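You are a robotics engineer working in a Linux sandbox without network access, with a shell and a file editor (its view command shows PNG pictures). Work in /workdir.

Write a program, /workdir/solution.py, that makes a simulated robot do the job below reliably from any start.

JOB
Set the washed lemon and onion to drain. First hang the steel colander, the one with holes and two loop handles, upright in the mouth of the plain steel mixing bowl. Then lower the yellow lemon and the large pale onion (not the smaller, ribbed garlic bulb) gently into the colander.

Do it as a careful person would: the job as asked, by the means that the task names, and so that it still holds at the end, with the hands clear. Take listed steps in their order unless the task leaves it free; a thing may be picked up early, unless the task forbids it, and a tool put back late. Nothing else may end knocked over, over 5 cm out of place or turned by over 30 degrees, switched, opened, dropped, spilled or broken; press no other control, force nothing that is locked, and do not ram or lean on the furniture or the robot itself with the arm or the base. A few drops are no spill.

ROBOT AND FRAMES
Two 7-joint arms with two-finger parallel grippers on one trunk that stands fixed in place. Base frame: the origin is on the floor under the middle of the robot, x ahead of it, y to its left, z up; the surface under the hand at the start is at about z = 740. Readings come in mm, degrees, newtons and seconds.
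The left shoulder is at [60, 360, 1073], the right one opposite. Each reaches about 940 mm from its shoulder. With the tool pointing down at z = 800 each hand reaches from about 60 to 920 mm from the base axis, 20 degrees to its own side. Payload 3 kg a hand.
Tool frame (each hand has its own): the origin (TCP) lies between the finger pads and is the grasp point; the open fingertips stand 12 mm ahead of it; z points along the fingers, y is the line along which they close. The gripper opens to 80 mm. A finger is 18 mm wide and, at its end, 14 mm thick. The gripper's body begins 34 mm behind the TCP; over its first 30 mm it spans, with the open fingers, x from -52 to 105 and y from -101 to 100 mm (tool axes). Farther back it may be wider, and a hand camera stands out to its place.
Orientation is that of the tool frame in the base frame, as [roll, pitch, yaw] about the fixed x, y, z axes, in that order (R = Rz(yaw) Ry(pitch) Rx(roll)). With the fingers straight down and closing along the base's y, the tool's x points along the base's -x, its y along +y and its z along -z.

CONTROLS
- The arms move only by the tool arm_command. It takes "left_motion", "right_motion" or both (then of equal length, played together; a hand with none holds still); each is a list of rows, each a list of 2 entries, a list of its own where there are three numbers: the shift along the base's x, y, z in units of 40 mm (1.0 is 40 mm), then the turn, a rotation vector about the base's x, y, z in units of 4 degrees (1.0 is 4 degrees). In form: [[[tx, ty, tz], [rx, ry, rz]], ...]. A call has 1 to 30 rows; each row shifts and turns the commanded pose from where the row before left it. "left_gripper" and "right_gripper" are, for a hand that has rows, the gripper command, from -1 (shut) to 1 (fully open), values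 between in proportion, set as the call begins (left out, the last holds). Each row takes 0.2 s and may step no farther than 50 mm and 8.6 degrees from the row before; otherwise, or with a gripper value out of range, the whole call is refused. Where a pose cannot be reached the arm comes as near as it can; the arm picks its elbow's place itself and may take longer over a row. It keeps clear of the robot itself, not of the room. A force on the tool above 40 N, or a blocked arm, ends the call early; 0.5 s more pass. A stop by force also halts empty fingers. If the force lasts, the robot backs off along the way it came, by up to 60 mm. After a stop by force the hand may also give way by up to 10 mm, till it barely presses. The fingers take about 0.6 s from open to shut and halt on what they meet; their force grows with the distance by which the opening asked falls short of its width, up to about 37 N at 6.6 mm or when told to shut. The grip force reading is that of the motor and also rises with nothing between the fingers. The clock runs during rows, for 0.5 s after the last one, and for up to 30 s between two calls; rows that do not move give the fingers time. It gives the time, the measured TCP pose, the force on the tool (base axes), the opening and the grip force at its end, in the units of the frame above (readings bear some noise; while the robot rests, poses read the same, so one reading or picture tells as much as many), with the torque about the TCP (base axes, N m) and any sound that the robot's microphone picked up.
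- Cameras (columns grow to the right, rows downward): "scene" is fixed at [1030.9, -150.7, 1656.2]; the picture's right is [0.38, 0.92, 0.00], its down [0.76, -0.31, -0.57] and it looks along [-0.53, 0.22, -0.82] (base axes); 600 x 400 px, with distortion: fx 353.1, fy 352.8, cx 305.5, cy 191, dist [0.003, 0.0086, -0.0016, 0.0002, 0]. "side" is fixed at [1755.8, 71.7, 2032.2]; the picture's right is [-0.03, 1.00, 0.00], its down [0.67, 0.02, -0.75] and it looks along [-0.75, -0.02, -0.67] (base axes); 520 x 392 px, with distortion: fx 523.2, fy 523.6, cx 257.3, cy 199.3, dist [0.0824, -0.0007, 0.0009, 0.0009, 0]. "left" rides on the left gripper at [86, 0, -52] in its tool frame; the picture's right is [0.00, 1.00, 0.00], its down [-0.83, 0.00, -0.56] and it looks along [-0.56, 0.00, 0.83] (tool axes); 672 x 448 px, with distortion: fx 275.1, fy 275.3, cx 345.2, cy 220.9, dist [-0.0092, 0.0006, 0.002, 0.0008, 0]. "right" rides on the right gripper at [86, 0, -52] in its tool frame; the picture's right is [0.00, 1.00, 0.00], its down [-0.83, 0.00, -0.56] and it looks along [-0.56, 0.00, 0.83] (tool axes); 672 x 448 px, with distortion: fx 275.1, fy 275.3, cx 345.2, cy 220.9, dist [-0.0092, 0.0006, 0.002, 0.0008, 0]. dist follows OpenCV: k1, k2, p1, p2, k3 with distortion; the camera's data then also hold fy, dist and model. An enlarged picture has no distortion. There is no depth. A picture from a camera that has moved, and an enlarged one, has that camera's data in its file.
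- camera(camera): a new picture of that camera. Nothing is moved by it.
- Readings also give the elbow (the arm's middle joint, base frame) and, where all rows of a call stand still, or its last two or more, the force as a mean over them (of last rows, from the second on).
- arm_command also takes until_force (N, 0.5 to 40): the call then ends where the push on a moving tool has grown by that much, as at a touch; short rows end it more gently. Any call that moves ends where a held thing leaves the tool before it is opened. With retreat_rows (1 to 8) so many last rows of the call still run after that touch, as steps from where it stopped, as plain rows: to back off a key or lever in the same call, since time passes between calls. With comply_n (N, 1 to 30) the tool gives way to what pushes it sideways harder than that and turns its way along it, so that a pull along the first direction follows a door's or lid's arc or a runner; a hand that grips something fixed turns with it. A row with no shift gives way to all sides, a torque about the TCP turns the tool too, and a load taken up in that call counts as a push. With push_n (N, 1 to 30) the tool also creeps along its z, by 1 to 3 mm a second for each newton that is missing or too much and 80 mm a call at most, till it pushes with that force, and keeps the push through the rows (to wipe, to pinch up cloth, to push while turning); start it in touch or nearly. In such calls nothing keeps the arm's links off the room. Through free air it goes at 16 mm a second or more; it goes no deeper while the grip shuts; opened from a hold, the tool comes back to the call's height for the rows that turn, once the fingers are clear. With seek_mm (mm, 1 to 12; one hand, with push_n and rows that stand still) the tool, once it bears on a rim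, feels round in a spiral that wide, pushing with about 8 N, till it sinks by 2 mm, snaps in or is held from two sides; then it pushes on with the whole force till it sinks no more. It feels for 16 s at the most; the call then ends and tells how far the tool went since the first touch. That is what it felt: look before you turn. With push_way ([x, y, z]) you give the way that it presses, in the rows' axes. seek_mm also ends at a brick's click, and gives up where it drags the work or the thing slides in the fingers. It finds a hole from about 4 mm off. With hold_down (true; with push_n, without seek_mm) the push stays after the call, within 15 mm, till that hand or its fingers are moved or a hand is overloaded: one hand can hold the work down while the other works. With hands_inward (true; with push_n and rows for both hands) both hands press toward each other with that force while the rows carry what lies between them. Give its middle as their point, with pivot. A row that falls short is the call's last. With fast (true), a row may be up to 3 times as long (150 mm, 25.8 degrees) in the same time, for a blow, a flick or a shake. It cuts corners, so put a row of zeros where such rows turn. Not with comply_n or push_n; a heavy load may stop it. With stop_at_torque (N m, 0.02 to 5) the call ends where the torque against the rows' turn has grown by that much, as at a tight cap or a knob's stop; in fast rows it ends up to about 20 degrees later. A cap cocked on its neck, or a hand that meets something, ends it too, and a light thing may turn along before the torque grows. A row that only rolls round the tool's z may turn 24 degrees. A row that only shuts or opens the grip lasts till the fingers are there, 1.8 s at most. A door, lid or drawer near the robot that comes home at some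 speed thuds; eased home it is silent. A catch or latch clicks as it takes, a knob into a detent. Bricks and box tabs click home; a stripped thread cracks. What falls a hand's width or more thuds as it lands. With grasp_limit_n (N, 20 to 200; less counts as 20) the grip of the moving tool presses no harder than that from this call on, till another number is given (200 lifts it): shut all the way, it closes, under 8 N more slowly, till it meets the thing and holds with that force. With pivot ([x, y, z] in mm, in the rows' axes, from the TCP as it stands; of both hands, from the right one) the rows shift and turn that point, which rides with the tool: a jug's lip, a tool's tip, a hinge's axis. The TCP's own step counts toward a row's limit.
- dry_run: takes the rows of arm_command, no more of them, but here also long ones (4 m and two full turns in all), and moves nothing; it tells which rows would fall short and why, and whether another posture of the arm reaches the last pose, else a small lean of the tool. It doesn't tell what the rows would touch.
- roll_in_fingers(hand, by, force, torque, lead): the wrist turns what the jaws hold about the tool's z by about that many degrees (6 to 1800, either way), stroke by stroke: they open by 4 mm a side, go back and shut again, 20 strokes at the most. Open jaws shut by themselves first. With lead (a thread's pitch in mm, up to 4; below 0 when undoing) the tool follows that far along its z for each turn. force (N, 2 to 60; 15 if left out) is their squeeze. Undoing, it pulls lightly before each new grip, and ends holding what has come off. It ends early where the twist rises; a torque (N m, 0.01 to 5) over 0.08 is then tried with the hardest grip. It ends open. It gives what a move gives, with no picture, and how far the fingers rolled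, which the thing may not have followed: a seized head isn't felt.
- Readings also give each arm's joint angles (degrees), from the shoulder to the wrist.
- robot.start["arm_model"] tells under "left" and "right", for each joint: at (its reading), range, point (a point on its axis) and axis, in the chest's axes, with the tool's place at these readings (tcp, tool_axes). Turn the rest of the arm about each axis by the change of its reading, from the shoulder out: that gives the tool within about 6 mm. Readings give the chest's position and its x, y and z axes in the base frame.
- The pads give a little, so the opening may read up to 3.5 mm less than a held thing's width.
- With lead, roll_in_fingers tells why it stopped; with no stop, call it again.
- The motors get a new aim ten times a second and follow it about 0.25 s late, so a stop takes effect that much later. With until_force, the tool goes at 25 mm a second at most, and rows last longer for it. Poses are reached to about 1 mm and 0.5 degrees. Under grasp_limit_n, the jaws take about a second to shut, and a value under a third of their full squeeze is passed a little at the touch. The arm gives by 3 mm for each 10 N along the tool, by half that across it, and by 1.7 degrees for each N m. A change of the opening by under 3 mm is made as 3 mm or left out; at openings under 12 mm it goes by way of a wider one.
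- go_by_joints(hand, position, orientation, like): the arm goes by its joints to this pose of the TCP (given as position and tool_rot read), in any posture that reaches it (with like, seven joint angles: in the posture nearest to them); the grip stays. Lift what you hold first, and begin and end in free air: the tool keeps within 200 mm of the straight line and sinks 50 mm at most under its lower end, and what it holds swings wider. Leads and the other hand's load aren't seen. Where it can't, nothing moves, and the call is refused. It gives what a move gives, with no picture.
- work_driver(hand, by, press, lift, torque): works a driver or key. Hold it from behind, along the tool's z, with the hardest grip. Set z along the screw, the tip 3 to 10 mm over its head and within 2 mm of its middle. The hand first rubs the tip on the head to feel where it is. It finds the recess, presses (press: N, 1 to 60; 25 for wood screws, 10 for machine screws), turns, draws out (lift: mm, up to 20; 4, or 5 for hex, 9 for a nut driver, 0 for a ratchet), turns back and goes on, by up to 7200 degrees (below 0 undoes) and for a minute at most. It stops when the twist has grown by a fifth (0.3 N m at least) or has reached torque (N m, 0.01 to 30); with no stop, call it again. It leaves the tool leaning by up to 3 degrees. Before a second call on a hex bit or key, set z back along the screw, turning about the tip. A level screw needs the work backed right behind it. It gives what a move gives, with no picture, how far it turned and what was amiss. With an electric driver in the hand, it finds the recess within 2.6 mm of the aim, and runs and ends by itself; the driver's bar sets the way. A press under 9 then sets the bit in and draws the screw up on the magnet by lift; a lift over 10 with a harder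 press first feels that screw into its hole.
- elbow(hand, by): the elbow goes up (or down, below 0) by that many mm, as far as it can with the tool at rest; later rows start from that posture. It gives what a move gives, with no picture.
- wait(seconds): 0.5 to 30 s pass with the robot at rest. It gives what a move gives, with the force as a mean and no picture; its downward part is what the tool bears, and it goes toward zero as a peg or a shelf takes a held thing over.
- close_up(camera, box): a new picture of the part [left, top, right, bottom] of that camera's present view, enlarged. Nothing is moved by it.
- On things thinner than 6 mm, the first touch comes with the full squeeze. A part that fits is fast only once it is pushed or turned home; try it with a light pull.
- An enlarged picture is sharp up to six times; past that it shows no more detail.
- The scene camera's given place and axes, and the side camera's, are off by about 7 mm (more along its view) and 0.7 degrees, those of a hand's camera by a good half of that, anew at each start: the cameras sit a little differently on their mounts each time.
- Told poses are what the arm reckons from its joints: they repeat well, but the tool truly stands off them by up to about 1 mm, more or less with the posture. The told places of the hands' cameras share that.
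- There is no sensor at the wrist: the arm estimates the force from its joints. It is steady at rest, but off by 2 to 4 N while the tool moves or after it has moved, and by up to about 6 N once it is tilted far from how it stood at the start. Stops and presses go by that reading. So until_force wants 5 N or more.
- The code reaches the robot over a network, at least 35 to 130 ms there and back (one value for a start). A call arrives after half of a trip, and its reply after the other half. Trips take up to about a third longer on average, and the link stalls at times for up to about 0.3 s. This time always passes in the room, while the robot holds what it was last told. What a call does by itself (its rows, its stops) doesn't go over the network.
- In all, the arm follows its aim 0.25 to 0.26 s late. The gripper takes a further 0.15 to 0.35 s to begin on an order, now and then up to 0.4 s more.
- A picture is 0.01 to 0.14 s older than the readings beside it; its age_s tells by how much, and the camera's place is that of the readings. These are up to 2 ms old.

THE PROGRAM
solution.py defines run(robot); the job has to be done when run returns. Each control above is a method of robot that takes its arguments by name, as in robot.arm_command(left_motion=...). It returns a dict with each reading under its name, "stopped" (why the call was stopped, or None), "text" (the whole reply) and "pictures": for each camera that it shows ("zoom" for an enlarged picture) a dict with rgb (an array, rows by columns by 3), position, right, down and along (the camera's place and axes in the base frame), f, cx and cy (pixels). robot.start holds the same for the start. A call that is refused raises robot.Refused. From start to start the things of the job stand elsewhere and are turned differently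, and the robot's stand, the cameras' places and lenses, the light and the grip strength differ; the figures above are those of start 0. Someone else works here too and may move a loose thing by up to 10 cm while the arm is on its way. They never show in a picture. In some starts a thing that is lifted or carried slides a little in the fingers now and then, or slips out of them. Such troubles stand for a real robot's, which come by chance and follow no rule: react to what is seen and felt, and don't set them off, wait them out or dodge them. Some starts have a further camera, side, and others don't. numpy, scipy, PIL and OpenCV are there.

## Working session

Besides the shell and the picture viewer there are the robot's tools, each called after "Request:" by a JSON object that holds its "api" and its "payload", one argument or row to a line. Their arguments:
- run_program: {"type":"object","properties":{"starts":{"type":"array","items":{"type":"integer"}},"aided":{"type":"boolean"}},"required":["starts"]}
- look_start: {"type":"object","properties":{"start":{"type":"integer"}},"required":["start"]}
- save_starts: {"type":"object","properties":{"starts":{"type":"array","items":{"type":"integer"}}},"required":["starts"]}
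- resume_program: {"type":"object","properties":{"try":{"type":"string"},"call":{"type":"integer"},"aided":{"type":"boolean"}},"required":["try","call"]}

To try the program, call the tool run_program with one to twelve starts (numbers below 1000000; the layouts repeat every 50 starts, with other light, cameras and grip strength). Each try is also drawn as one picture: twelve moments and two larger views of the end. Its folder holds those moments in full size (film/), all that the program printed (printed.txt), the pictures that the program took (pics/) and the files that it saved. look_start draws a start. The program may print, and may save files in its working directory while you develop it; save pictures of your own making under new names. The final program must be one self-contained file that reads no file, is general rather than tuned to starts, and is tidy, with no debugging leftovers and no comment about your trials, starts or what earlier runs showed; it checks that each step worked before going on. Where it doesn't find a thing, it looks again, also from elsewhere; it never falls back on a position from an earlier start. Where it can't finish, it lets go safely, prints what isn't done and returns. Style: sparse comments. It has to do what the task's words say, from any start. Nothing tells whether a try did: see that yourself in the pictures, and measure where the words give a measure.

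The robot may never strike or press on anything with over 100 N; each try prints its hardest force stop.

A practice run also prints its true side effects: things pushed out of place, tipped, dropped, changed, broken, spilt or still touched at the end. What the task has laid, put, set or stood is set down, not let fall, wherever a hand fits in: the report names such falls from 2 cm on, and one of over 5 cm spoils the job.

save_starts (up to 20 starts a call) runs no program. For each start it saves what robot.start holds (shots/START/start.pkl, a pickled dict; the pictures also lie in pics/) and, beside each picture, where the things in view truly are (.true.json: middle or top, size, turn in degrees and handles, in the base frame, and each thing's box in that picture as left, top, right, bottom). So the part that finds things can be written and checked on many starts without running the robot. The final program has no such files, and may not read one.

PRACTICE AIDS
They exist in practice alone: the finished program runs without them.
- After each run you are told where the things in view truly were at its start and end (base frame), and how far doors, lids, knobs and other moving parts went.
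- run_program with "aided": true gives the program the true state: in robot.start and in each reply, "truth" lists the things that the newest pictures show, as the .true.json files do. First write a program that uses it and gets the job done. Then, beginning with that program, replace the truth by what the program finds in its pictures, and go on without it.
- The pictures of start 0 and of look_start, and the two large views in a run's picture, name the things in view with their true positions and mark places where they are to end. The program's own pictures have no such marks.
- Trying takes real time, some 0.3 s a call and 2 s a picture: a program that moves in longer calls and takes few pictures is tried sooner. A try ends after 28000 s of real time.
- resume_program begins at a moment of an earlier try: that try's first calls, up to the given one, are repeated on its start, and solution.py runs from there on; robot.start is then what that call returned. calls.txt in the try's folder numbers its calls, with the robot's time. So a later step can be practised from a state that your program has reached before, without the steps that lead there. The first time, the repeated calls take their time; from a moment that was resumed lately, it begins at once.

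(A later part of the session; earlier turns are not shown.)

View /workdir/view/sc0.png

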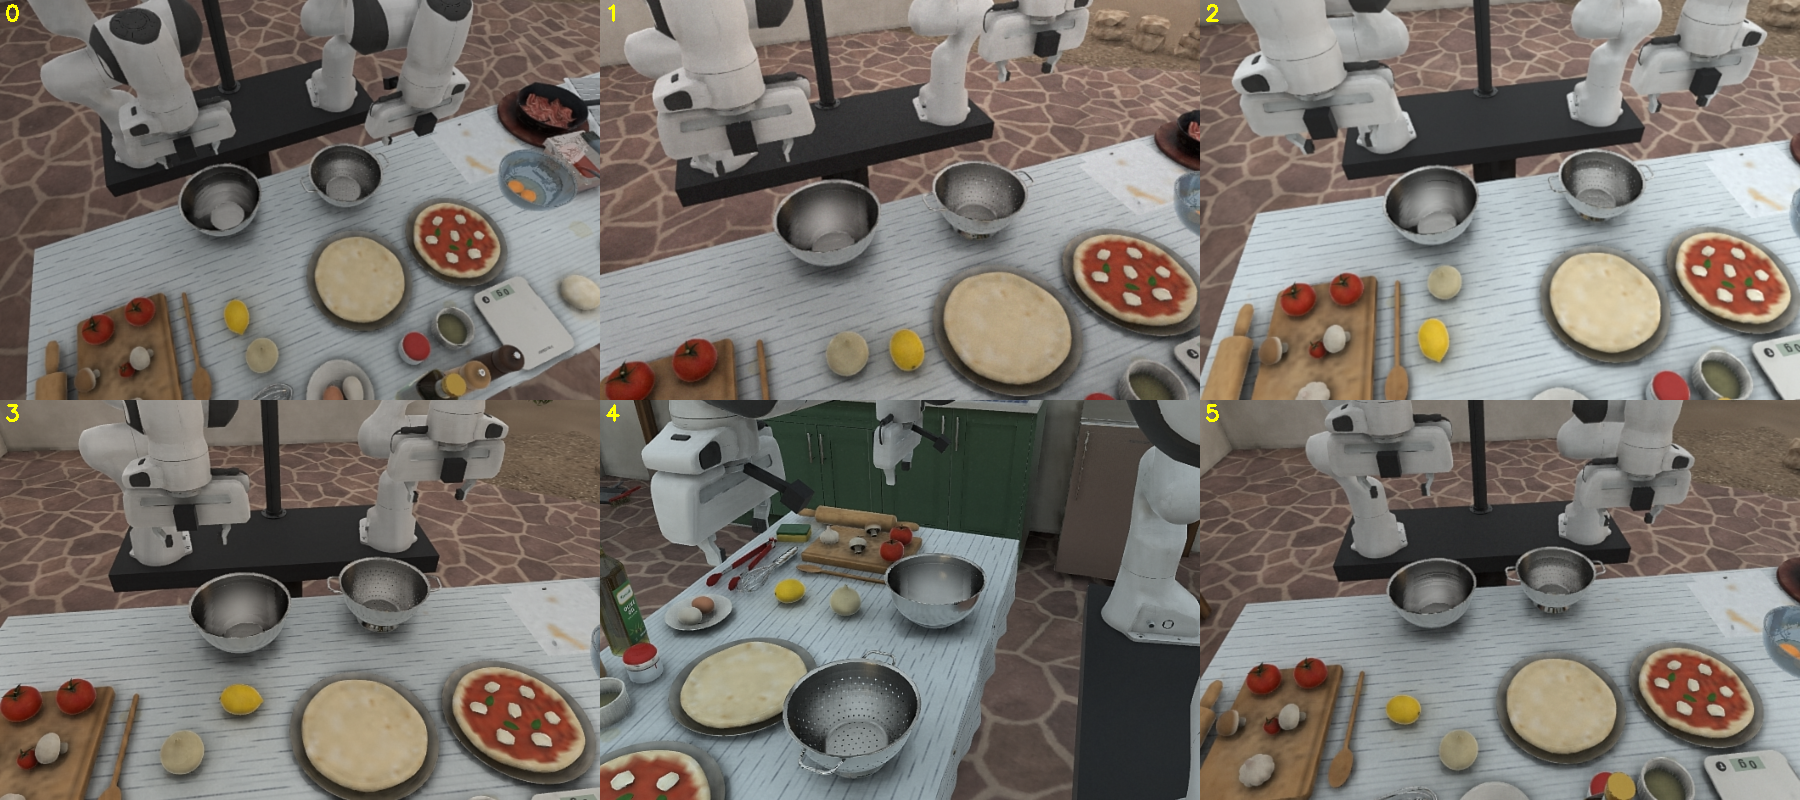

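View /workdir/view/sc6.png

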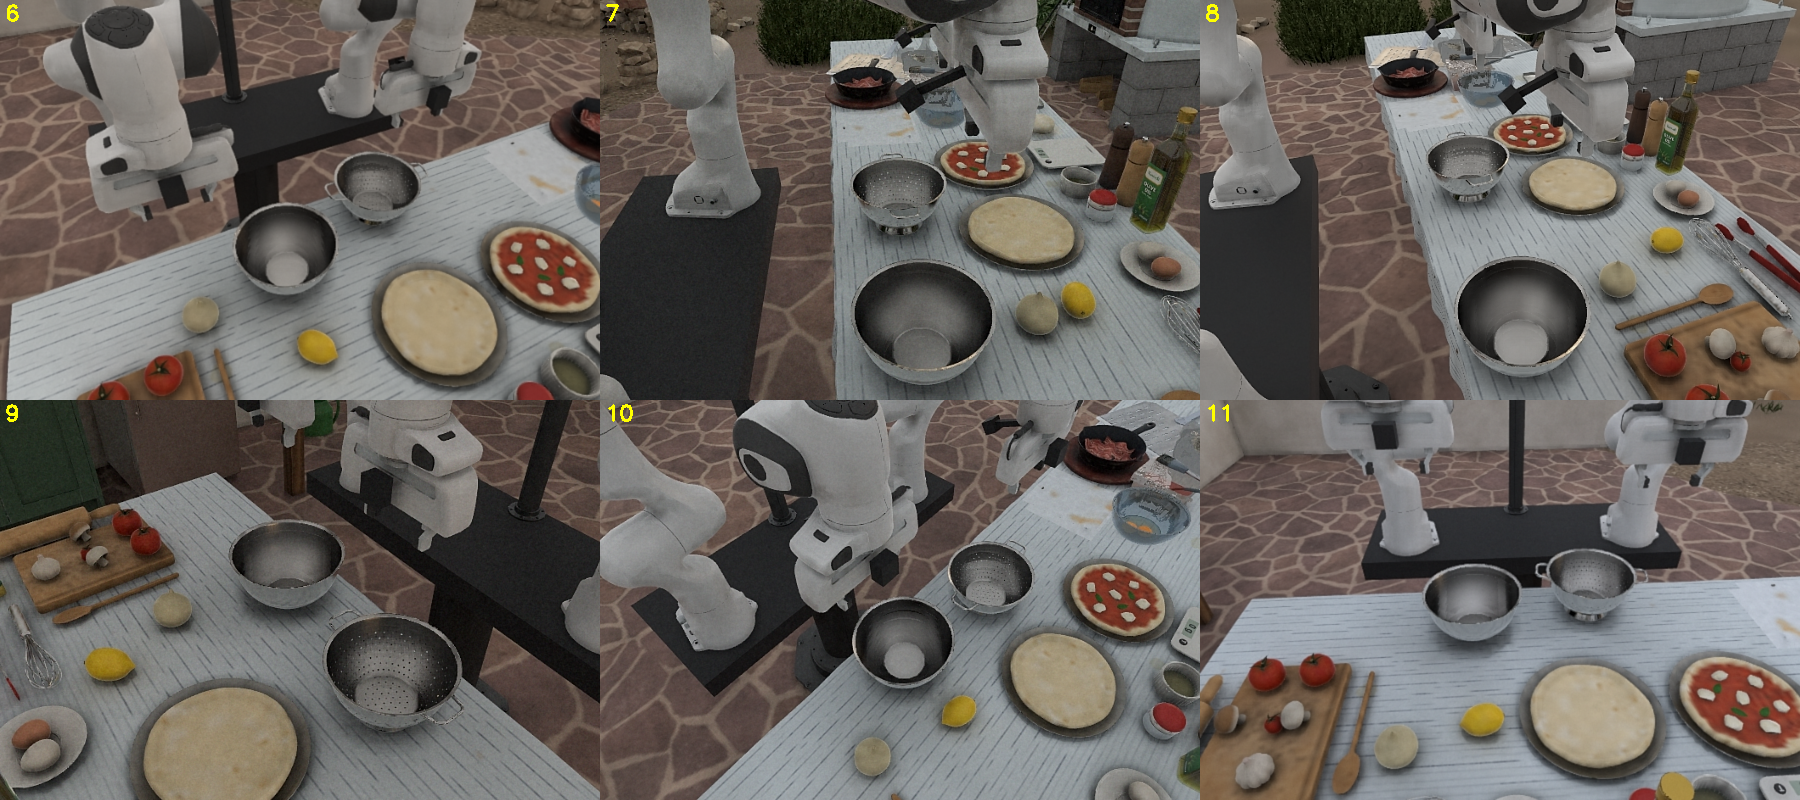

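View /workdir/view/sc24.png

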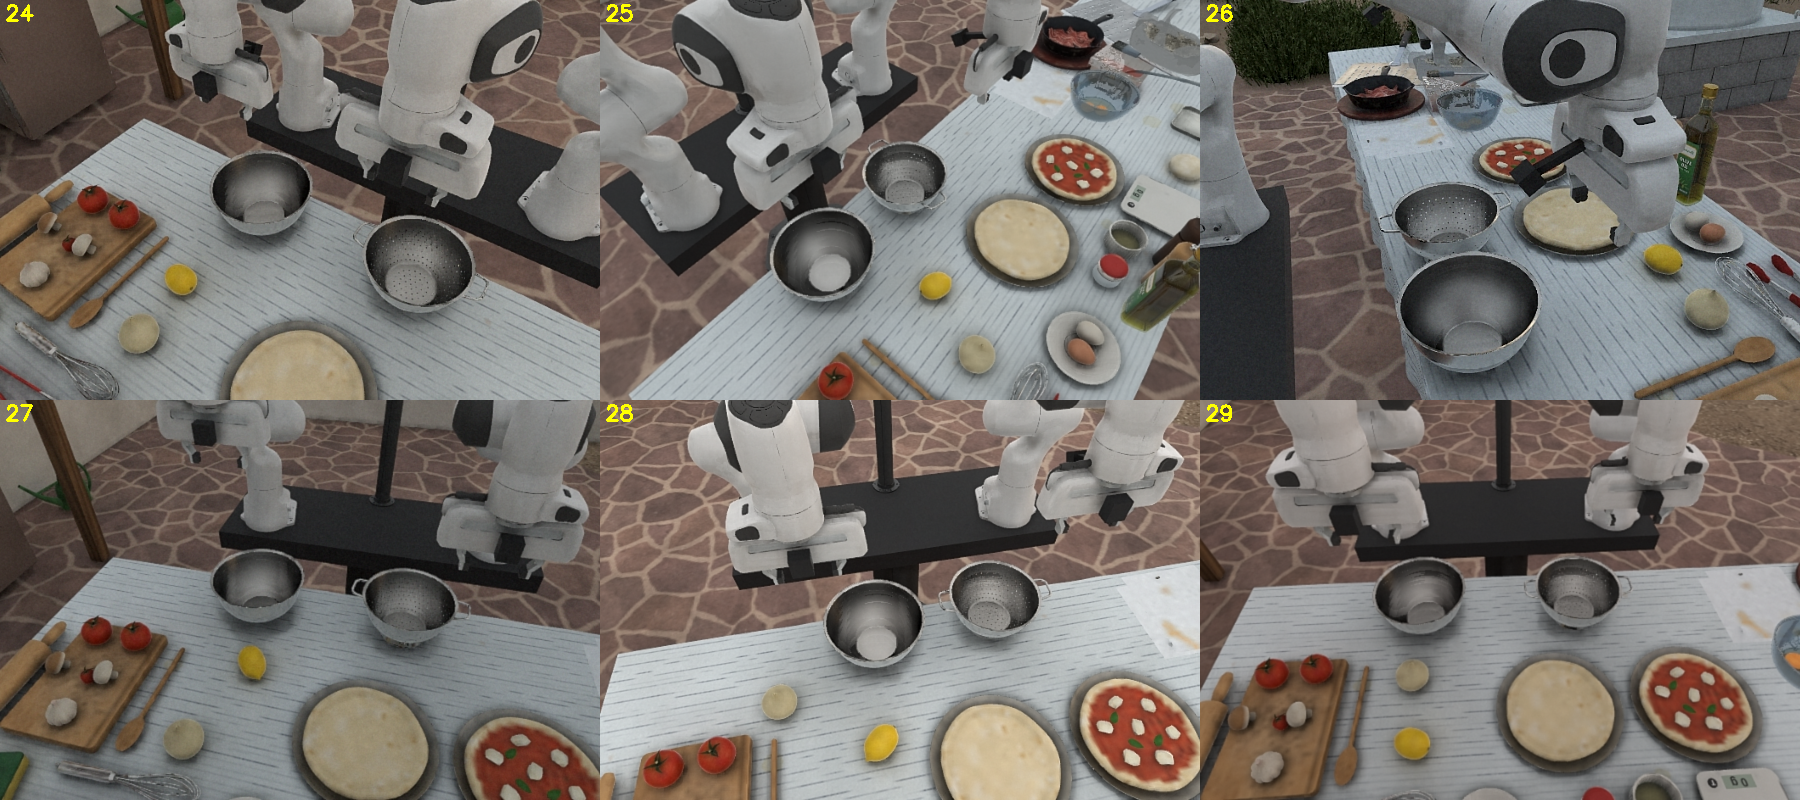

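```bash
cd /workdir; python3 - <<'E'
import pickle,numpy as np,cv2
ims=[]
for s,c in [(1,'left'),(1,'right'),(8,'right'),(22,'left'),(26,'right'),(15,'left')]:
    d=pickle.load(open(f'/workdir/shots/{s}/start.pkl','rb'))
    im=d['pictures'][c]['rgb'][:,:,::-1].copy()
    cv2.putText(im,str(s)+c,(5,20),0,0.7,(0,255,255),2); ims.append(im)
cv2.imwrite(f'/workdir/view/h.png',np.vstack([np.hstack(ims[:3]),np.hstack(ims[3:])]))
E
cat shots/0/pics/000_left.true.json | python3 -m json.tool | grep name; which gcc g++ cc; python3 -c "import sklearn" ; python3 -c "import matplotlib"; python3 -c "import torch"; python3 -c "import numba"
```

```text
            "name": "colander",
            "name": "mixing bowl",
            "name": "lemon",
            "name": "onion",
            "name": "steel mixing bowl",
            "name": "piece of mozzarella",
            "name": "piece of mozzarella",
            "name": "basil leaf",
            "name": "plain pizza base",
            "name": "piece of mozzarella",
            "name": "pizza pan",
            "name": "basil leaf",
            "name": "piece of mozzarella",
            "name": "margherita pizza",
            "name": "piece of mozzarella",
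            "name": "pizza pan",which: no gcc in (/usr/local/sbin:/usr/local/bin:/usr/sbin:/usr/bin:/sbin:/bin)
which: no g++ in (/usr/local/sbin:/usr/local/bin:/usr/sbin:/usr/bin:/sbin:/bin)
which: no cc in (/usr/local/sbin:/usr/local/bin:/usr/sbin:/usr/bin:/sbin:/bin)
Traceback (most recent call last):
  File "<string>", line 1, in <module>
    import sklearn
ModuleNotFoundError: No module named 'sklearn'
Traceback (most recent call last):
  File "<string>", line 1, in <module>
    import matplotlib
ModuleNotFoundError: No module named 'matplotlib'
Traceback (most recent call last):
  File "<string>", line 1, in <module>
    import torch
ModuleNotFoundError: No module named 'torch'
Traceback (most recent call last):
  File "<string>", line 1, in <module>
    import numba
ModuleNotFoundError: No module named 'numba'
```

View /workdir/view/h.png

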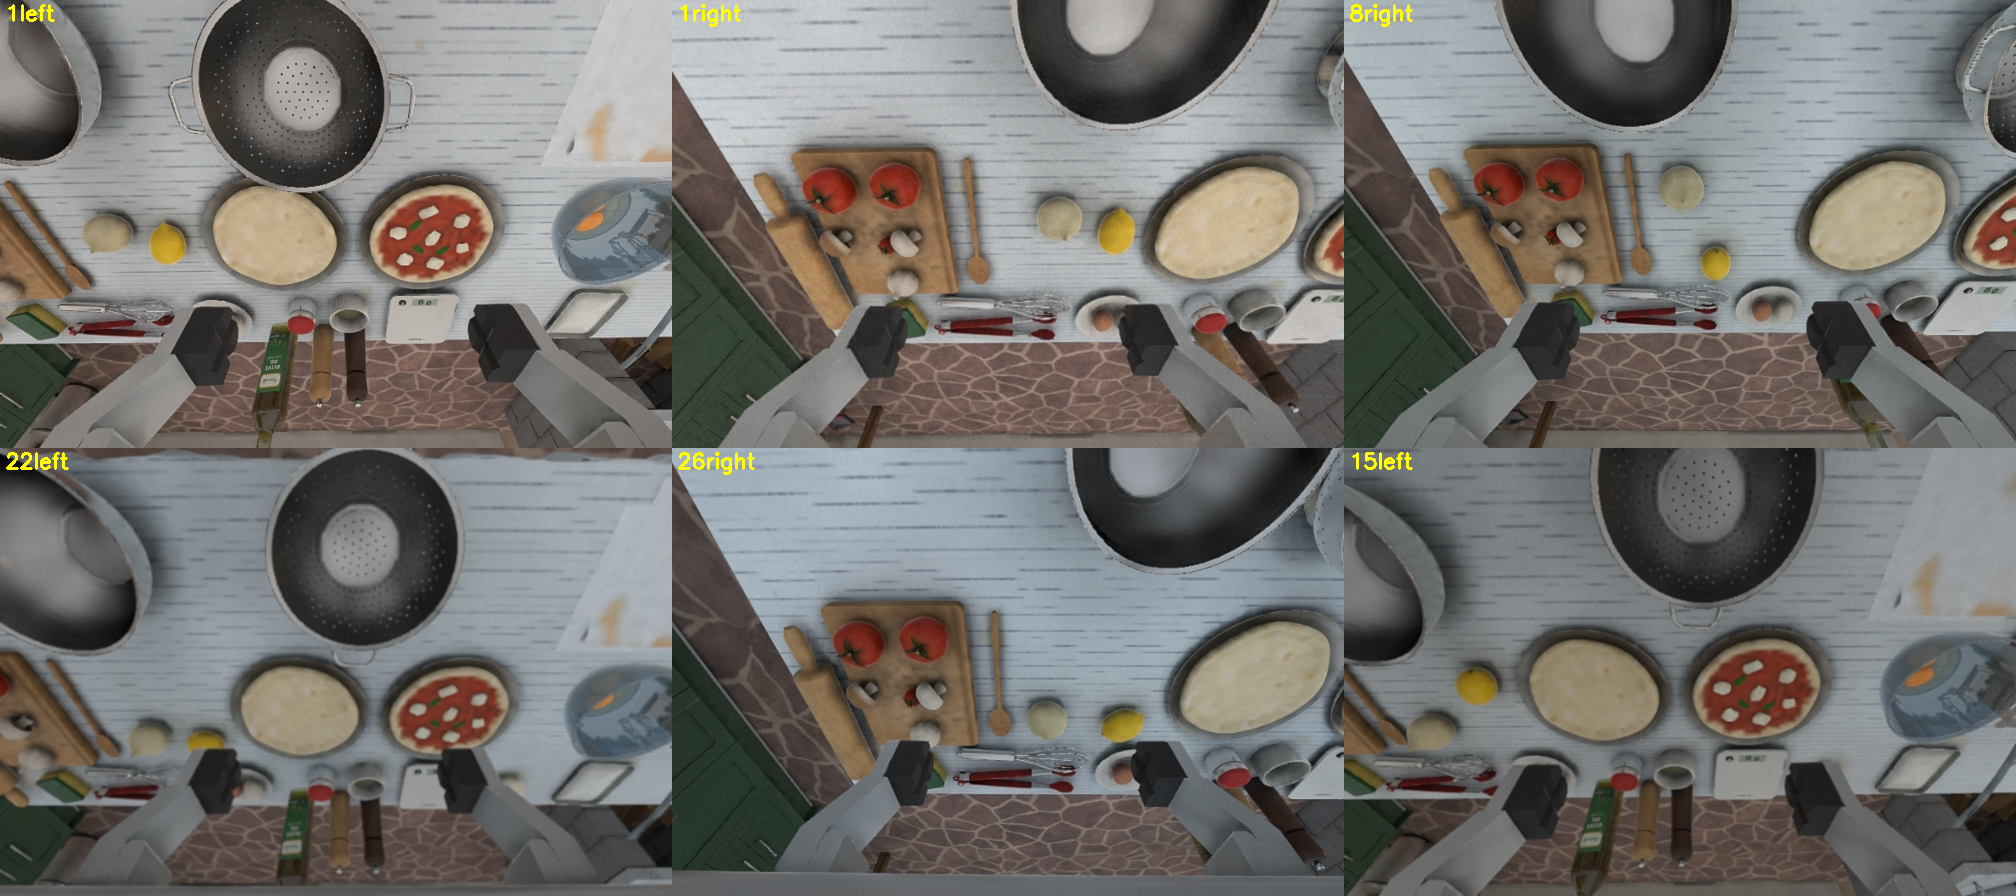

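```bash
cd /workdir; cat > dev/base.py <<'E'
import numpy as np, cv2, pickle, time
from scipy.spatial.transform import Rotation as Rot
np.set_printoptions(precision=1,suppress=True,linewidth=160)
DOWN=np.diag([-1.,1,-1])
def rz(a): return Rot.from_euler('z',a,degrees=True).as_matrix()
def ry(a): return Rot.from_euler('y',a,degrees=True).as_matrix()
def rx(a): return Rot.from_euler('x',a,degrees=True).as_matrix()
class B:
    def __init__(s,robot):
        s.r=robot; s.s=dict(robot.start); s.n=0
    def upd(s,o):
        s.s.update(o); return o
    def pose(s,h):
        return np.array(s.s[h+'_position'],float), Rot.from_euler('xyz',s.s[h+'_tool_rot'],degrees=True).as_matrix()
    def rows(s,h,p,R,step,n=None):
        p0,R0=s.pose(h)
        if R is None: R=R0
        d=np.array(p,float)-p0; w=np.degrees(Rot.from_matrix(R@R0.T).as_rotvec())
        n=n or int(max(1,np.ceil(np.linalg.norm(d)/step),np.ceil(np.linalg.norm(w)/7)))
        return [[(d/n/40).tolist(),(w/n/4).tolist()]]*n
    def go(s,h,p,R=None,step=35,grip=None,**k):
        rows=s.rows(h,p,R,step)
        while rows:
            a={h+'_motion':rows[:30]}; rows=rows[30:]
            if grip is not None: a[h+'_gripper']=grip/40-1
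            o=s.upd(s.r.arm_command(**a,**k))
            if o['stopped']: break
        s.show(h,'go',np.array(p,float)); return o
    def grip(s,h,w,n=5,**k):
        o=s.upd(s.r.arm_command(**{h+'_motion':[[[0,0,0],[0,0,0]]]*n,h+'_gripper':w/40-1},**k)); s.show(h,'grip',w); return o
    def show(s,h,*a):
        o=s.s; print(*a,'t',o['clock'],o[h+'_position'],o[h+'_tool_rot'],'F',o[h+'_force'],'M',o[h+'_moment'],'open',o[h+'_opening'],o[h+'_finger_force'],o['stopped'],list(o.get('pictures',{})))
    def truth(s,n):
        for t in s.s['truth']['things'] if isinstance(s.s['truth'],dict) else s.s['truth']:
            if t['name']==n: return t
    def snap(s,c,name,box=None):
        o=s.r.close_up(camera=c,box=box) if box else s.r.camera(camera=c)
        s.upd(o)
        p=o['pictures']['zoom' if box else c]
        pickle.dump((p,{k:v for k,v in o.items() if k!='pictures'}),open(name+'.pkl','wb'))
        cv2.imwrite(name+'.png',p['rgb'][:,:,::-1]); return p
def proj(c,P):
    d=np.asarray(P,float)-c['position']; z=d@c['along']
    return np.stack([c['cx']+c['f']*(d@c['right'])/z,c['cy']+c.get('fy',c['f'])*(d@c['down'])/z],-1)
E
cat dev/base.py > solution.py; cat >> solution.py <<'E'
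def run(robot):
    b=B(robot)
    print(type(b.s['truth']))
    C=np.array(b.truth('colander')['centre']); M=np.array(b.truth('steel mixing bowl')['centre']); O=np.array(b.truth('onion')['centre']); L=np.array(b.truth('lemon')['centre'])
    t=time.time()
    o=b.go('left',[C[0]-10,C[1],1080],ry(34)@DOWN)
    print(o['text'],time.time()-t)
    p=b.snap('left','col_top')
    print(b.s['text'],time.time()-t)
    u=proj(p,[C[0],C[1],850]); print(u)
    z=b.snap('left','col_top_z',[int(u[0]-150),int(u[1]-110),int(u[0]+150),int(u[1]+110)])
    print({k:(v if k!='rgb' else v.shape) for k,v in z.items()},time.time()-t)
    b.go('right',[M[0]-10,M[1],1080],ry(34)@DOWN)
    p=b.snap('right','bowl_top')
    b.go('left',[C[0],C[1]+150,1150],DOWN)
    # side view of the colander from the right hand
    b.go('right',[C[0]+30,C[1]-200,1000],rz(90)@ry(-25)@DOWN)
    p=b.snap('right','col_side')
    b.go('right',[O[0]-100,O[1],1000],DOWN)
    b.go('right',[O[0],O[1],870],DOWN)
    p=b.snap('right','onion')
    for c in ('scene','side'):
        p=b.snap(c,c)
        u=proj(p,b.pose('right')[0]+[0,0,10])
        b.snap(c,c+'_hand',[int(u[0]-75),int(u[1]-70),int(u[0]+75),min(int(u[1]+50),390)])
        for n,X in (('col',C),('bowl',M)):
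            u=proj(p,X)
            b.snap(c,c+'_'+n,[int(u[0]-55),int(u[1]-40),int(u[0]+55),int(u[1]+40)])
E
```

```text
(no output)
```

Request:
{"api": "run_program", "payload": {
  "starts": [0],
  "aided": true
}}

```text
start 0: the program ran to its end; ended at 15 s after 19 calls; force stops 0; side effects: none; picture: runs/003_start0/film.png
truly, at the start (base frame, mm): colander middle [470.0, 200.0, 796.0], turned 90.0 degrees; mixing bowl top [417.0, -159.0, 744.0], turned 7.0 degrees; lemon middle [727.0, -210.0, 768.0], turned 179.0 degrees; onion middle [832.0, -179.0, 779.0], turned -157.0 degrees; steel mixing bowl middle [417.0, -159.0, 795.0], turned 7.0 degrees; piece of mozzarella middle [720.0, 359.0, 754.0], turned 71.0 degrees; piece of mozzarella middle [673.0, 409.0, 754.0], turned 114.0 degrees; basil leaf middle [704.0, 391.0, 752.0], turned 140.0 degrees; plain pizza base middle [740.0, 120.0, 750.0], turned 80.0 degrees; piece of mozzarella middle [734.0, 427.0, 754.0], turned 160.0 degrees; pizza pan middle [740.0, 120.0, 747.0], turned 0.0 degrees; basil leaf middle [764.0, 405.0, 752.0], turned 50.0 degrees; piece of mozzarella middle [788.0, 379.0, 754.0], turned 54.0 degrees; margherita pizza middle [740.0, 425.0, 750.0], turned 40.0 degrees; piece of mozzarella middle [694.0, 475.0, 754.0], turned 167.0 degrees; pizza pan middle [740.0, 425.0, 747.0], turned 0.0 degrees
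truly, at the end (base frame, mm): colander middle [470.0, 200.0, 796.0], turned 90.0 degrees; mixing bowl top [417.0, -159.0, 744.0], turned 7.0 degrees; lemon middle [727.0, -210.0, 768.0], turned 179.0 degrees; onion middle [832.0, -179.0, 779.0], turned -157.0 degrees; whisk middle [925.0, -280.0, 767.0], turned 90.0 degrees; wooden spoon middle [740.0, -326.0, 747.0], turned 0.0 degrees; egg middle [977.0, -62.0, 766.0], turned -102.0 degrees; saucer middle [975.0, -45.0, 750.0], turned 0.0 degrees; tongs middle [995.0, -294.0, 755.0], turned 90.0 degrees; egg middle [976.0, -14.0, 766.0], turned -102.0 degrees; mushroom middle [737.0, -434.0, 782.0], turned 37.0 degrees; garlic bulb middle [841.0, -465.0, 788.0], turned 24.0 degrees; cherry tomato middle [750.0, -470.0, 776.0], turned 30.0 degrees; tomato middle [632.0, -424.0, 788.0]; wooden board middle [740.0, -475.0, 751.0], turned 0.0 degrees; plain pizza base middle [740.0, 120.0, 750.0], turned 80.0 degrees
<class 'list'>
go [ 460.  200. 1080.] t 1.6 [459.8, 200.0, 1080.7] [179.9, -33.9, -179.9] F [0.6, 1.4, 1.3] M [0.17, 0.0, 0.15] open 79.9 0.1 None []
clock: 1.6
left_position: [459.8, 200.0, 1080.7]
left_tool_rot: [179.9, -33.9, -179.9]
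left_force: [0.6, 1.4, 1.3]
left_moment: [0.17, 0.0, 0.15]
left_opening: 79.9
left_finger_force: 0.1
left_joint angles: [11.2, 0.1, 5.8, 115.2, 9.5, 97.3, 15.6]
left_elbow: [139.0, 335.9, 1389.1]
right_position: [485.1, -185.3, 1103.0]
right_tool_rot: [180.0, 0.0, -180.0]
right_force: [-0.2, 0.8, -0.5]
right_moment: [-0.04, -0.05, 0.03]
right_opening: 79.9
right_finger_force: 0.1
right_joint angles: [13.0, -16.7, 8.6, 131.8, 2.7, 64.8, 20.1]
right_elbow: [45.0, -350.9, 1399.1]
left joints allow a turn about the tool's z of: [220.0, -100.0]
chest position: [-0.1, -0.0, 1073.0]
chest axes: [[1.0, 0.0, 0.0001], [0.0, 1.0, 0.0], [-0.0001, 0.0, 1.0]] 1.4233927726745605
taken 2.17854642868042
[344.5 265.8]
{'position': array([ 416.4,  200.5, 1171.6]), 'right': array([-0.,  1.,  0.]), 'down': array([1., 0., 0.]), 'along': array([ 0.,  0., -1.]), 'f': 558.6, 'cx': 338.9, 'cy': 134.6, 'age_s': 0.03, 'rgb': (448, 672, 3)} 2.8099191188812256
go [ 407. -159. 1080.] t 3.5 [407.4, -158.8, 1080.7] [-180.0, -34.1, -179.9] F [-0.4, 0.1, 1.1] M [-0.09, -0.47, -0.15] open 79.9 0.0 None []
go [ 470.  350. 1150.] t 5.3 [469.7, 349.7, 1150.0] [180.0, 0.0, 179.8] F [-1.0, -0.3, 0.3] M [0.19, -0.02, 0.07] open 79.9 0.1 None []
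go [ 500.    0. 1000.] t 8.9 [500.1, 0.4, 999.2] [-179.8, 25.2, -89.9] F [1.2, -0.7, 0.7] M [-0.1, 0.01, 0.25] open 79.9 0.0 None []
go [ 732. -179. 1000.] t 12.4 [732.0, -178.8, 1001.0] [179.8, -0.2, 179.5] F [-0.1, -0.5, 1.5] M [-0.04, -0.16, 0.01] open 79.9 0.1 None []
go [ 832. -179.  870.] t 14.1 [832.4, -179.2, 869.3] [-179.8, -0.1, -179.8] F [-0.3, -2.3, 1.0] M [0.1, -0.16, 0.04] open 79.9 0.1 None []
```

```bash
cd /workdir; ls runs/003_start0 runs/003_start0/*/; cat runs/003_start0/calls.txt | cut -c1-200; cat > dev/mont.py <<'E'
import sys,cv2,numpy as np
out=sys.argv[1]; nc=int(sys.argv[2]); w=int(sys.argv[3]); fs=sys.argv[4:]
ims=[]
for f in fs:
    im=cv2.imread(f); h=int(w*2/3)
    s=min(w/im.shape[1],h/im.shape[0]); im=cv2.resize(im,None,fx=s,fy=s,interpolation=cv2.INTER_AREA if s<1 else cv2.INTER_CUBIC)
    c=np.zeros((h,w,3),np.uint8); c[:min(h,im.shape[0]),:min(w,im.shape[1])]=im[:h,:w]
    cv2.putText(c,'/'.join(f.split('/')[-2:])[-40:],(5,15),0,0.45,(0,255,255),1); ims.append(c)
while len(ims)%nc: ims.append(np.zeros_like(ims[0]))
cv2.imwrite(out,np.vstack([np.hstack(ims[i:i+nc]) for i in range(0,len(ims),nc)]))
E
cd runs/003_start0; python3 ../../dev/mont.py ../../view/a.png 3 672 $(find . -name col_top.png) $(find . -name col_top_z.png) $(find . -name bowl_top.png) $(find . -name col_side.png) $(find . -name onion.png) $(find . -name scene_hand.png) $(find . -name side_hand.png) $(find . -name side_col.png) $(find . -name side_bowl.png)
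```

```text
runs/003_start0:
bowl_top.pkl
bowl_top.png
calls.txt
col_side.pkl
col_side.png
col_top.pkl
col_top.png
col_top_z.pkl
col_top_z.png
film
film.png
onion.pkl
onion.png
pics
printed.txt
scene.pkl
scene.png
scene_bowl.pkl
scene_bowl.png
scene_col.pkl
scene_col.png
scene_hand.pkl
scene_hand.png
side.pkl
side.png
side_bowl.pkl
side_bowl.png
side_col.pkl
side_col.png
side_hand.pkl
side_hand.png
solution.py

runs/003_start0/film/:
00_0s.png
01_0s.png
02_5s.png
03_5s.png
04_5s.png
05_12s.png
06_12s.png
07_14s.png
08_14s.png
09_14s.png
10_15s.png
11_15s.png

runs/003_start0/pics/:
000_left.json
000_left.png
000_right.json
000_right.png
000_scene.json
000_scene.png
000_side.json
000_side.png
002_left.json
002_left.png
003_zoom.json
003_zoom.png
005_right.json
005_right.png
009_right.json
009_right.png
013_right.json
013_right.png
014_scene.json
014_scene.png
015_zoom.json
015_zoom.png
016_zoom.json
016_zoom.png
017_zoom.json
017_zoom.png
018_side.json
018_side.png
019_zoom.json
019_zoom.png
020_zoom.json
020_zoom.png
021_zoom.json
021_zoom.png
1 1.6 s arm_command
2 1.7 s camera
3 1.8 s close_up
4 3.5 s arm_command
5 3.5 s camera
6 5.3 s arm_command
7 8.9 s arm_command
8 9.0 s camera
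9 12.4 s arm_command
10 14.1 s arm_command
11 14.2 s camera
12 14.3 s camera
13 14.4 s close_up
14 14.5 s close_up
15 14.6 s close_up
16 14.7 s camera
17 14.8 s close_up
18 14.8 s close_up
19 14.9 s close_up
```

View /workdir/view/a.png

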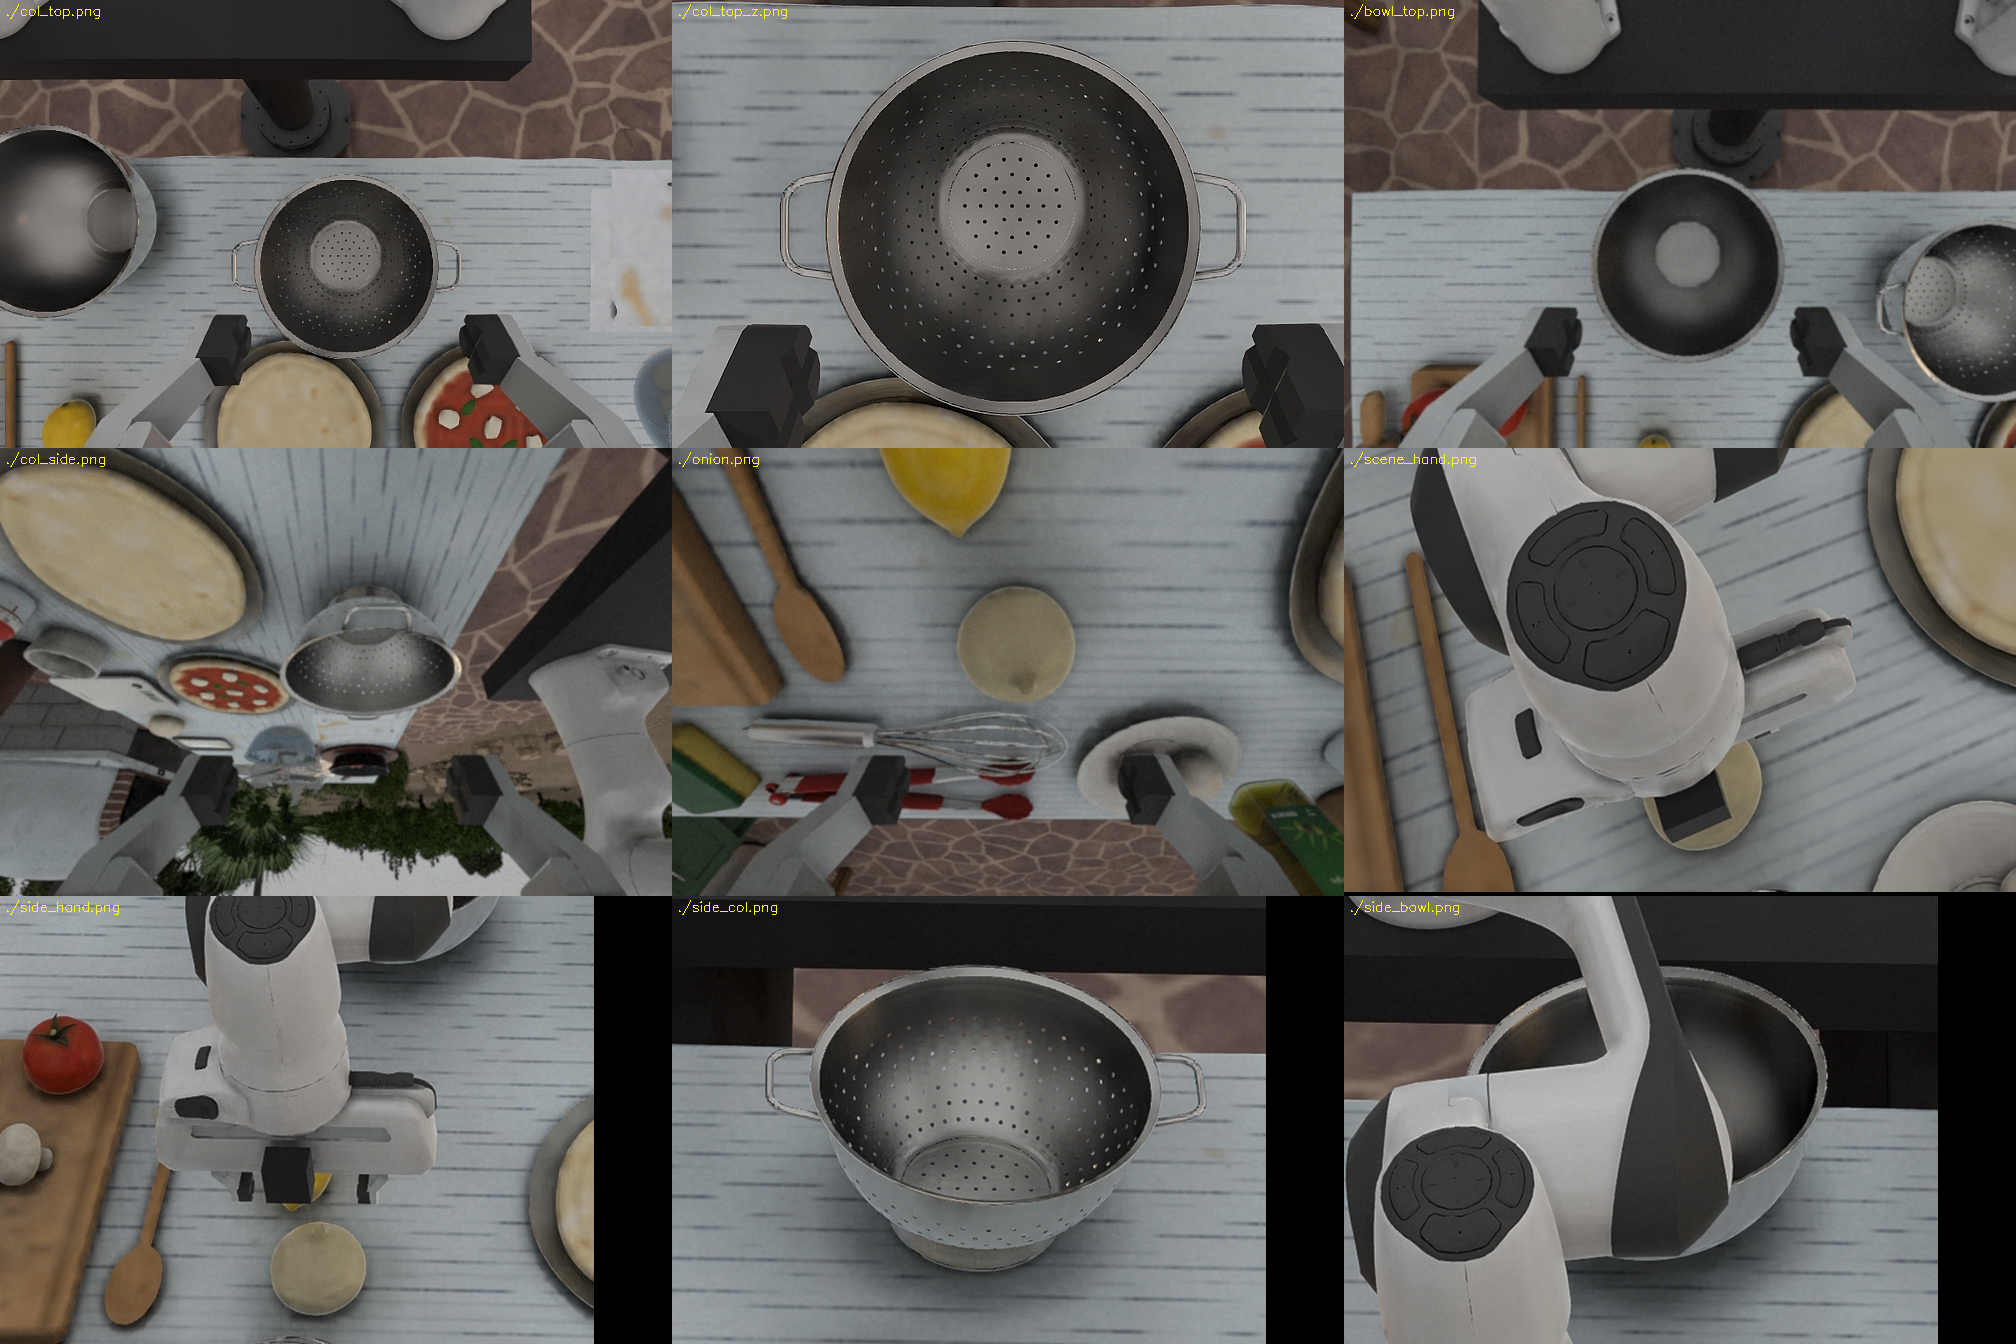

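```bash
cd /workdir; cat dev/base.py > solution.py; cat >> solution.py <<'E'
def run(robot):
    b=B(robot)
    C=np.array(b.truth('colander')['centre']); M=np.array(b.truth('steel mixing bowl')['centre'])
    R=rz(-90)@DOWN   # camera on +y side
    g=np.array([C[0]-102,C[1],843])
    b.go('right',[C[0]-40,C[1]-330,1000],rz(90)@ry(-35)@DOWN)
    b.go('left',g+[0,0,80],R,grip=36)
    b.snap('left','pre')
    b.go('left',g,R,step=15)
    b.snap('left','at')
    o=robot.wait(seconds=1); b.upd(o); b.show('left','wait')
    b.grip('left',0,n=6)
    b.snap('left','shut'); print(b.truth('colander'))
    b.go('left',g+[0,0,40],R,step=8)
    b.snap('left','lift'); print(b.truth('colander'))
    b.go('left',g+[0,0,160],R,step=20)
    o=robot.wait(seconds=1); b.upd(o); b.show('left','wait')
    p=b.snap('right','sideview'); print(b.truth('colander'))
    u=proj(p,C+[-20,0,170])
    b.snap('right','sidez',[int(u[0]-135),int(u[1]-90),int(u[0]+135),int(u[1]+90)])
    u=proj(p,g+[0,0,160])
    b.snap('right','sidez2',[int(u[0]-56),int(u[1]-37),int(u[0]+56),int(u[1]+37)])
    b.go('right',[500,-400,1100],DOWN)
    t=np.array([M[0]-102,M[1],843])
    b.go('left',t+[0,0,160],R,step=25)
    b.snap('left','over'); print(b.truth('colander'))
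    b.go('left',t+[0,0,50],R,step=20)
    b.snap('left','low'); print(b.truth('colander'))
    b.go('left',t+[0,0,5],R,step=3,until_force=5)
    b.snap('left','touch'); print(b.truth('colander'),b.truth('steel mixing bowl'))
    b.grip('left',25,n=6)
    b.snap('left','open'); print(b.truth('colander'),b.truth('steel mixing bowl'))
    b.go('left',t+[0,0,160],R,step=25)
    p=b.snap('side','end'); print(b.truth('colander'),b.truth('steel mixing bowl'))
    u=proj(p,M+[0,0,30])
    b.snap('side','endz',[int(u[0]-55),int(u[1]-40),int(u[0]+55),int(u[1]+40)])
E
```

```text
(no output)
```

Request:
{"api": "run_program", "payload": {
  "starts": [0],
  "aided": true
}}

```text
start 0: the program ran to its end; ended at 35 s after 27 calls; force stops 0; side effects: none; picture: runs/004_start0/film.png
truly, at the start (base frame, mm): colander middle [470.0, 200.0, 796.0], turned 90.0 degrees; mixing bowl top [417.0, -159.0, 744.0], turned 7.0 degrees; lemon middle [727.0, -210.0, 768.0], turned 179.0 degrees; onion middle [832.0, -179.0, 779.0], turned -157.0 degrees; steel mixing bowl middle [417.0, -159.0, 795.0], turned 7.0 degrees; piece of mozzarella middle [720.0, 359.0, 754.0], turned 71.0 degrees; piece of mozzarella middle [673.0, 409.0, 754.0], turned 114.0 degrees; basil leaf middle [704.0, 391.0, 752.0], turned 140.0 degrees; plain pizza base middle [740.0, 120.0, 750.0], turned 80.0 degrees; piece of mozzarella middle [734.0, 427.0, 754.0], turned 160.0 degrees; pizza pan middle [740.0, 120.0, 747.0], turned 0.0 degrees; basil leaf middle [764.0, 405.0, 752.0], turned 50.0 degrees; piece of mozzarella middle [788.0, 379.0, 754.0], turned 54.0 degrees; margherita pizza middle [740.0, 425.0, 750.0], turned 40.0 degrees; piece of mozzarella middle [694.0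, 475.0, 754.0], turned 167.0 degrees; pizza pan middle [740.0, 425.0, 747.0], turned 0.0 degrees
truly, at the end (base frame, mm): colander middle [510.0, 247.0, 796.0], turned 90.0 degrees; mixing bowl top [417.0, -159.0, 744.0], turned 7.0 degrees; lemon middle [727.0, -210.0, 768.0], turned 179.0 degrees; onion middle [832.0, -179.0, 779.0], turned -157.0 degrees; steel mixing bowl middle [417.0, -159.0, 795.0], turned 7.0 degrees; tomato middle [632.0, -424.0, 788.0]; tomato middle [638.0, -520.0, 788.0]; mushroom middle [737.0, -434.0, 782.0], turned 37.0 degrees; cherry tomato middle [750.0, -470.0, 776.0], turned 30.0 degrees; mushroom middle [738.0, -550.0, 781.0], turned 38.0 degrees; wooden board middle [740.0, -475.0, 751.0], turned 0.0 degrees; wooden spoon middle [740.0, -326.0, 747.0], turned 0.0 degrees
90.0, 'tilt': 0, 'foot_top_z': [740.0, 852.0], 'handles': [[510.0, 379.0, 849.0], [511.0, 114.0, 849.0]]}
go [ 500. -400. 1100.] t 21.4 [498.9, -399.9, 1100.3] [179.9, 0.0, 179.8] F [0.4, 2.0, 3.2] M [-0.22, 0.01, 0.04] open 79.9 0.1 None []
go [ 315. -159. 1003.] t 25.0 [314.6, -159.0, 1003.5] [179.9, -0.1, 89.6] F [0.0, 0.7, 0.0] M [0.04, 0.18, 0.07] open 0.0 27.8 None []
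{'name': 'colander', 'centre': [510.0, 247.0, 796.0], 'size': [270.0, 213.0, 113.0], 'yaw': 90.0, 'tilt': 0, 'foot_top_z': [740.0, 852.0], 'handles': [[510.0, 379.0, 849.0], [511.0, 114.0, 849.0]]}
go [ 315. -159.  893.] t 26.9 [315.5, -159.0, 892.8] [-179.8, 0.3, 90.2] F [-1.7, 0.6, 0.7] M [-0.07, -0.25, 0.12] open 0.0 28.4 None []
{'name': 'colander', 'centre': [510.0, 247.0, 796.0], 'size': [270.0, 213.0, 113.0], 'yaw': 90.0, 'tilt': 0, 'foot_top_z': [740.0, 852.0], 'handles': [[510.0, 379.0, 849.0], [511.0, 114.0, 849.0]]}
go [ 315. -159.  848.] t 30.1 [315.0, -159.2, 862.9] [-179.9, -0.1, 90.2] F [-0.6, 0.7, 1.9] M [0.05, 0.02, 0.13] open 0.0 27.7 stopped in row 12 (left hand): the force on the tool changed by as much as was asked; the commanded pose now lies on the row's line, as far along as the tool got []
{'name': 'colander', 'centre': [510.0, 247.0, 796.0], 'size': [270.0, 213.0, 113.0], 'yaw': 90.0, 'tilt': 0, 'foot_top_z': [740.0, 852.0], 'handles': [[510.0, 379.0, 849.0], [511.0, 114.0, 849.0]]} {'name': 'steel mixing bowl', 'centre': [417.0, -159.0, 795.0], 'size': [229.0, 225.0, 110.0], 'yaw': 7.0, 'tilt': 0, 'foot_top_z': [740.0, 850.0]}
grip 25 t 32.5 [315.1, -159.0, 862.5] [-179.9, -0.1, 90.2] F [0.7, 0.3, 1.3] M [0.08, 0.02, 0.15] open 25.0 0.0 None []
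{'name': 'colander', 'centre': [510.0, 247.0, 796.0], 'size': [270.0, 213.0, 113.0], 'yaw': 90.0, 'tilt': 0, 'foot_top_z': [740.0, 852.0], 'handles': [[510.0, 379.0, 849.0], [511.0, 114.0, 849.0]]} {'name': 'steel mixing bowl', 'centre': [417.0, -159.0, 795.0], 'size': [229.0, 225.0, 110.0], 'yaw': 7.0, 'tilt': 0, 'foot_top_z': [739.0, 851.0]}
go [ 315. -159. 1003.] t 34.4 [315.0, -158.9, 1002.9] [180.0, 0.1, 90.1] F [-1.0, -0.1, -0.5] M [-0.08, -0.06, 0.16] open 25.0 0.0 None []
{'name': 'colander', 'centre': [510.0, 247.0, 796.0], 'size': [270.0, 213.0, 113.0], 'yaw': 90.0, 'tilt': 0, 'foot_top_z': [740.0, 852.0], 'handles': [[510.0, 379.0, 849.0], [511.0, 114.0, 849.0]]} {'name': 'steel mixing bowl', 'centre': [417.0, -159.0, 795.0], 'size': [229.0, 225.0, 110.0], 'yaw': 7.0, 'tilt': 0, 'foot_top_z': [740.0, 850.0]}
```

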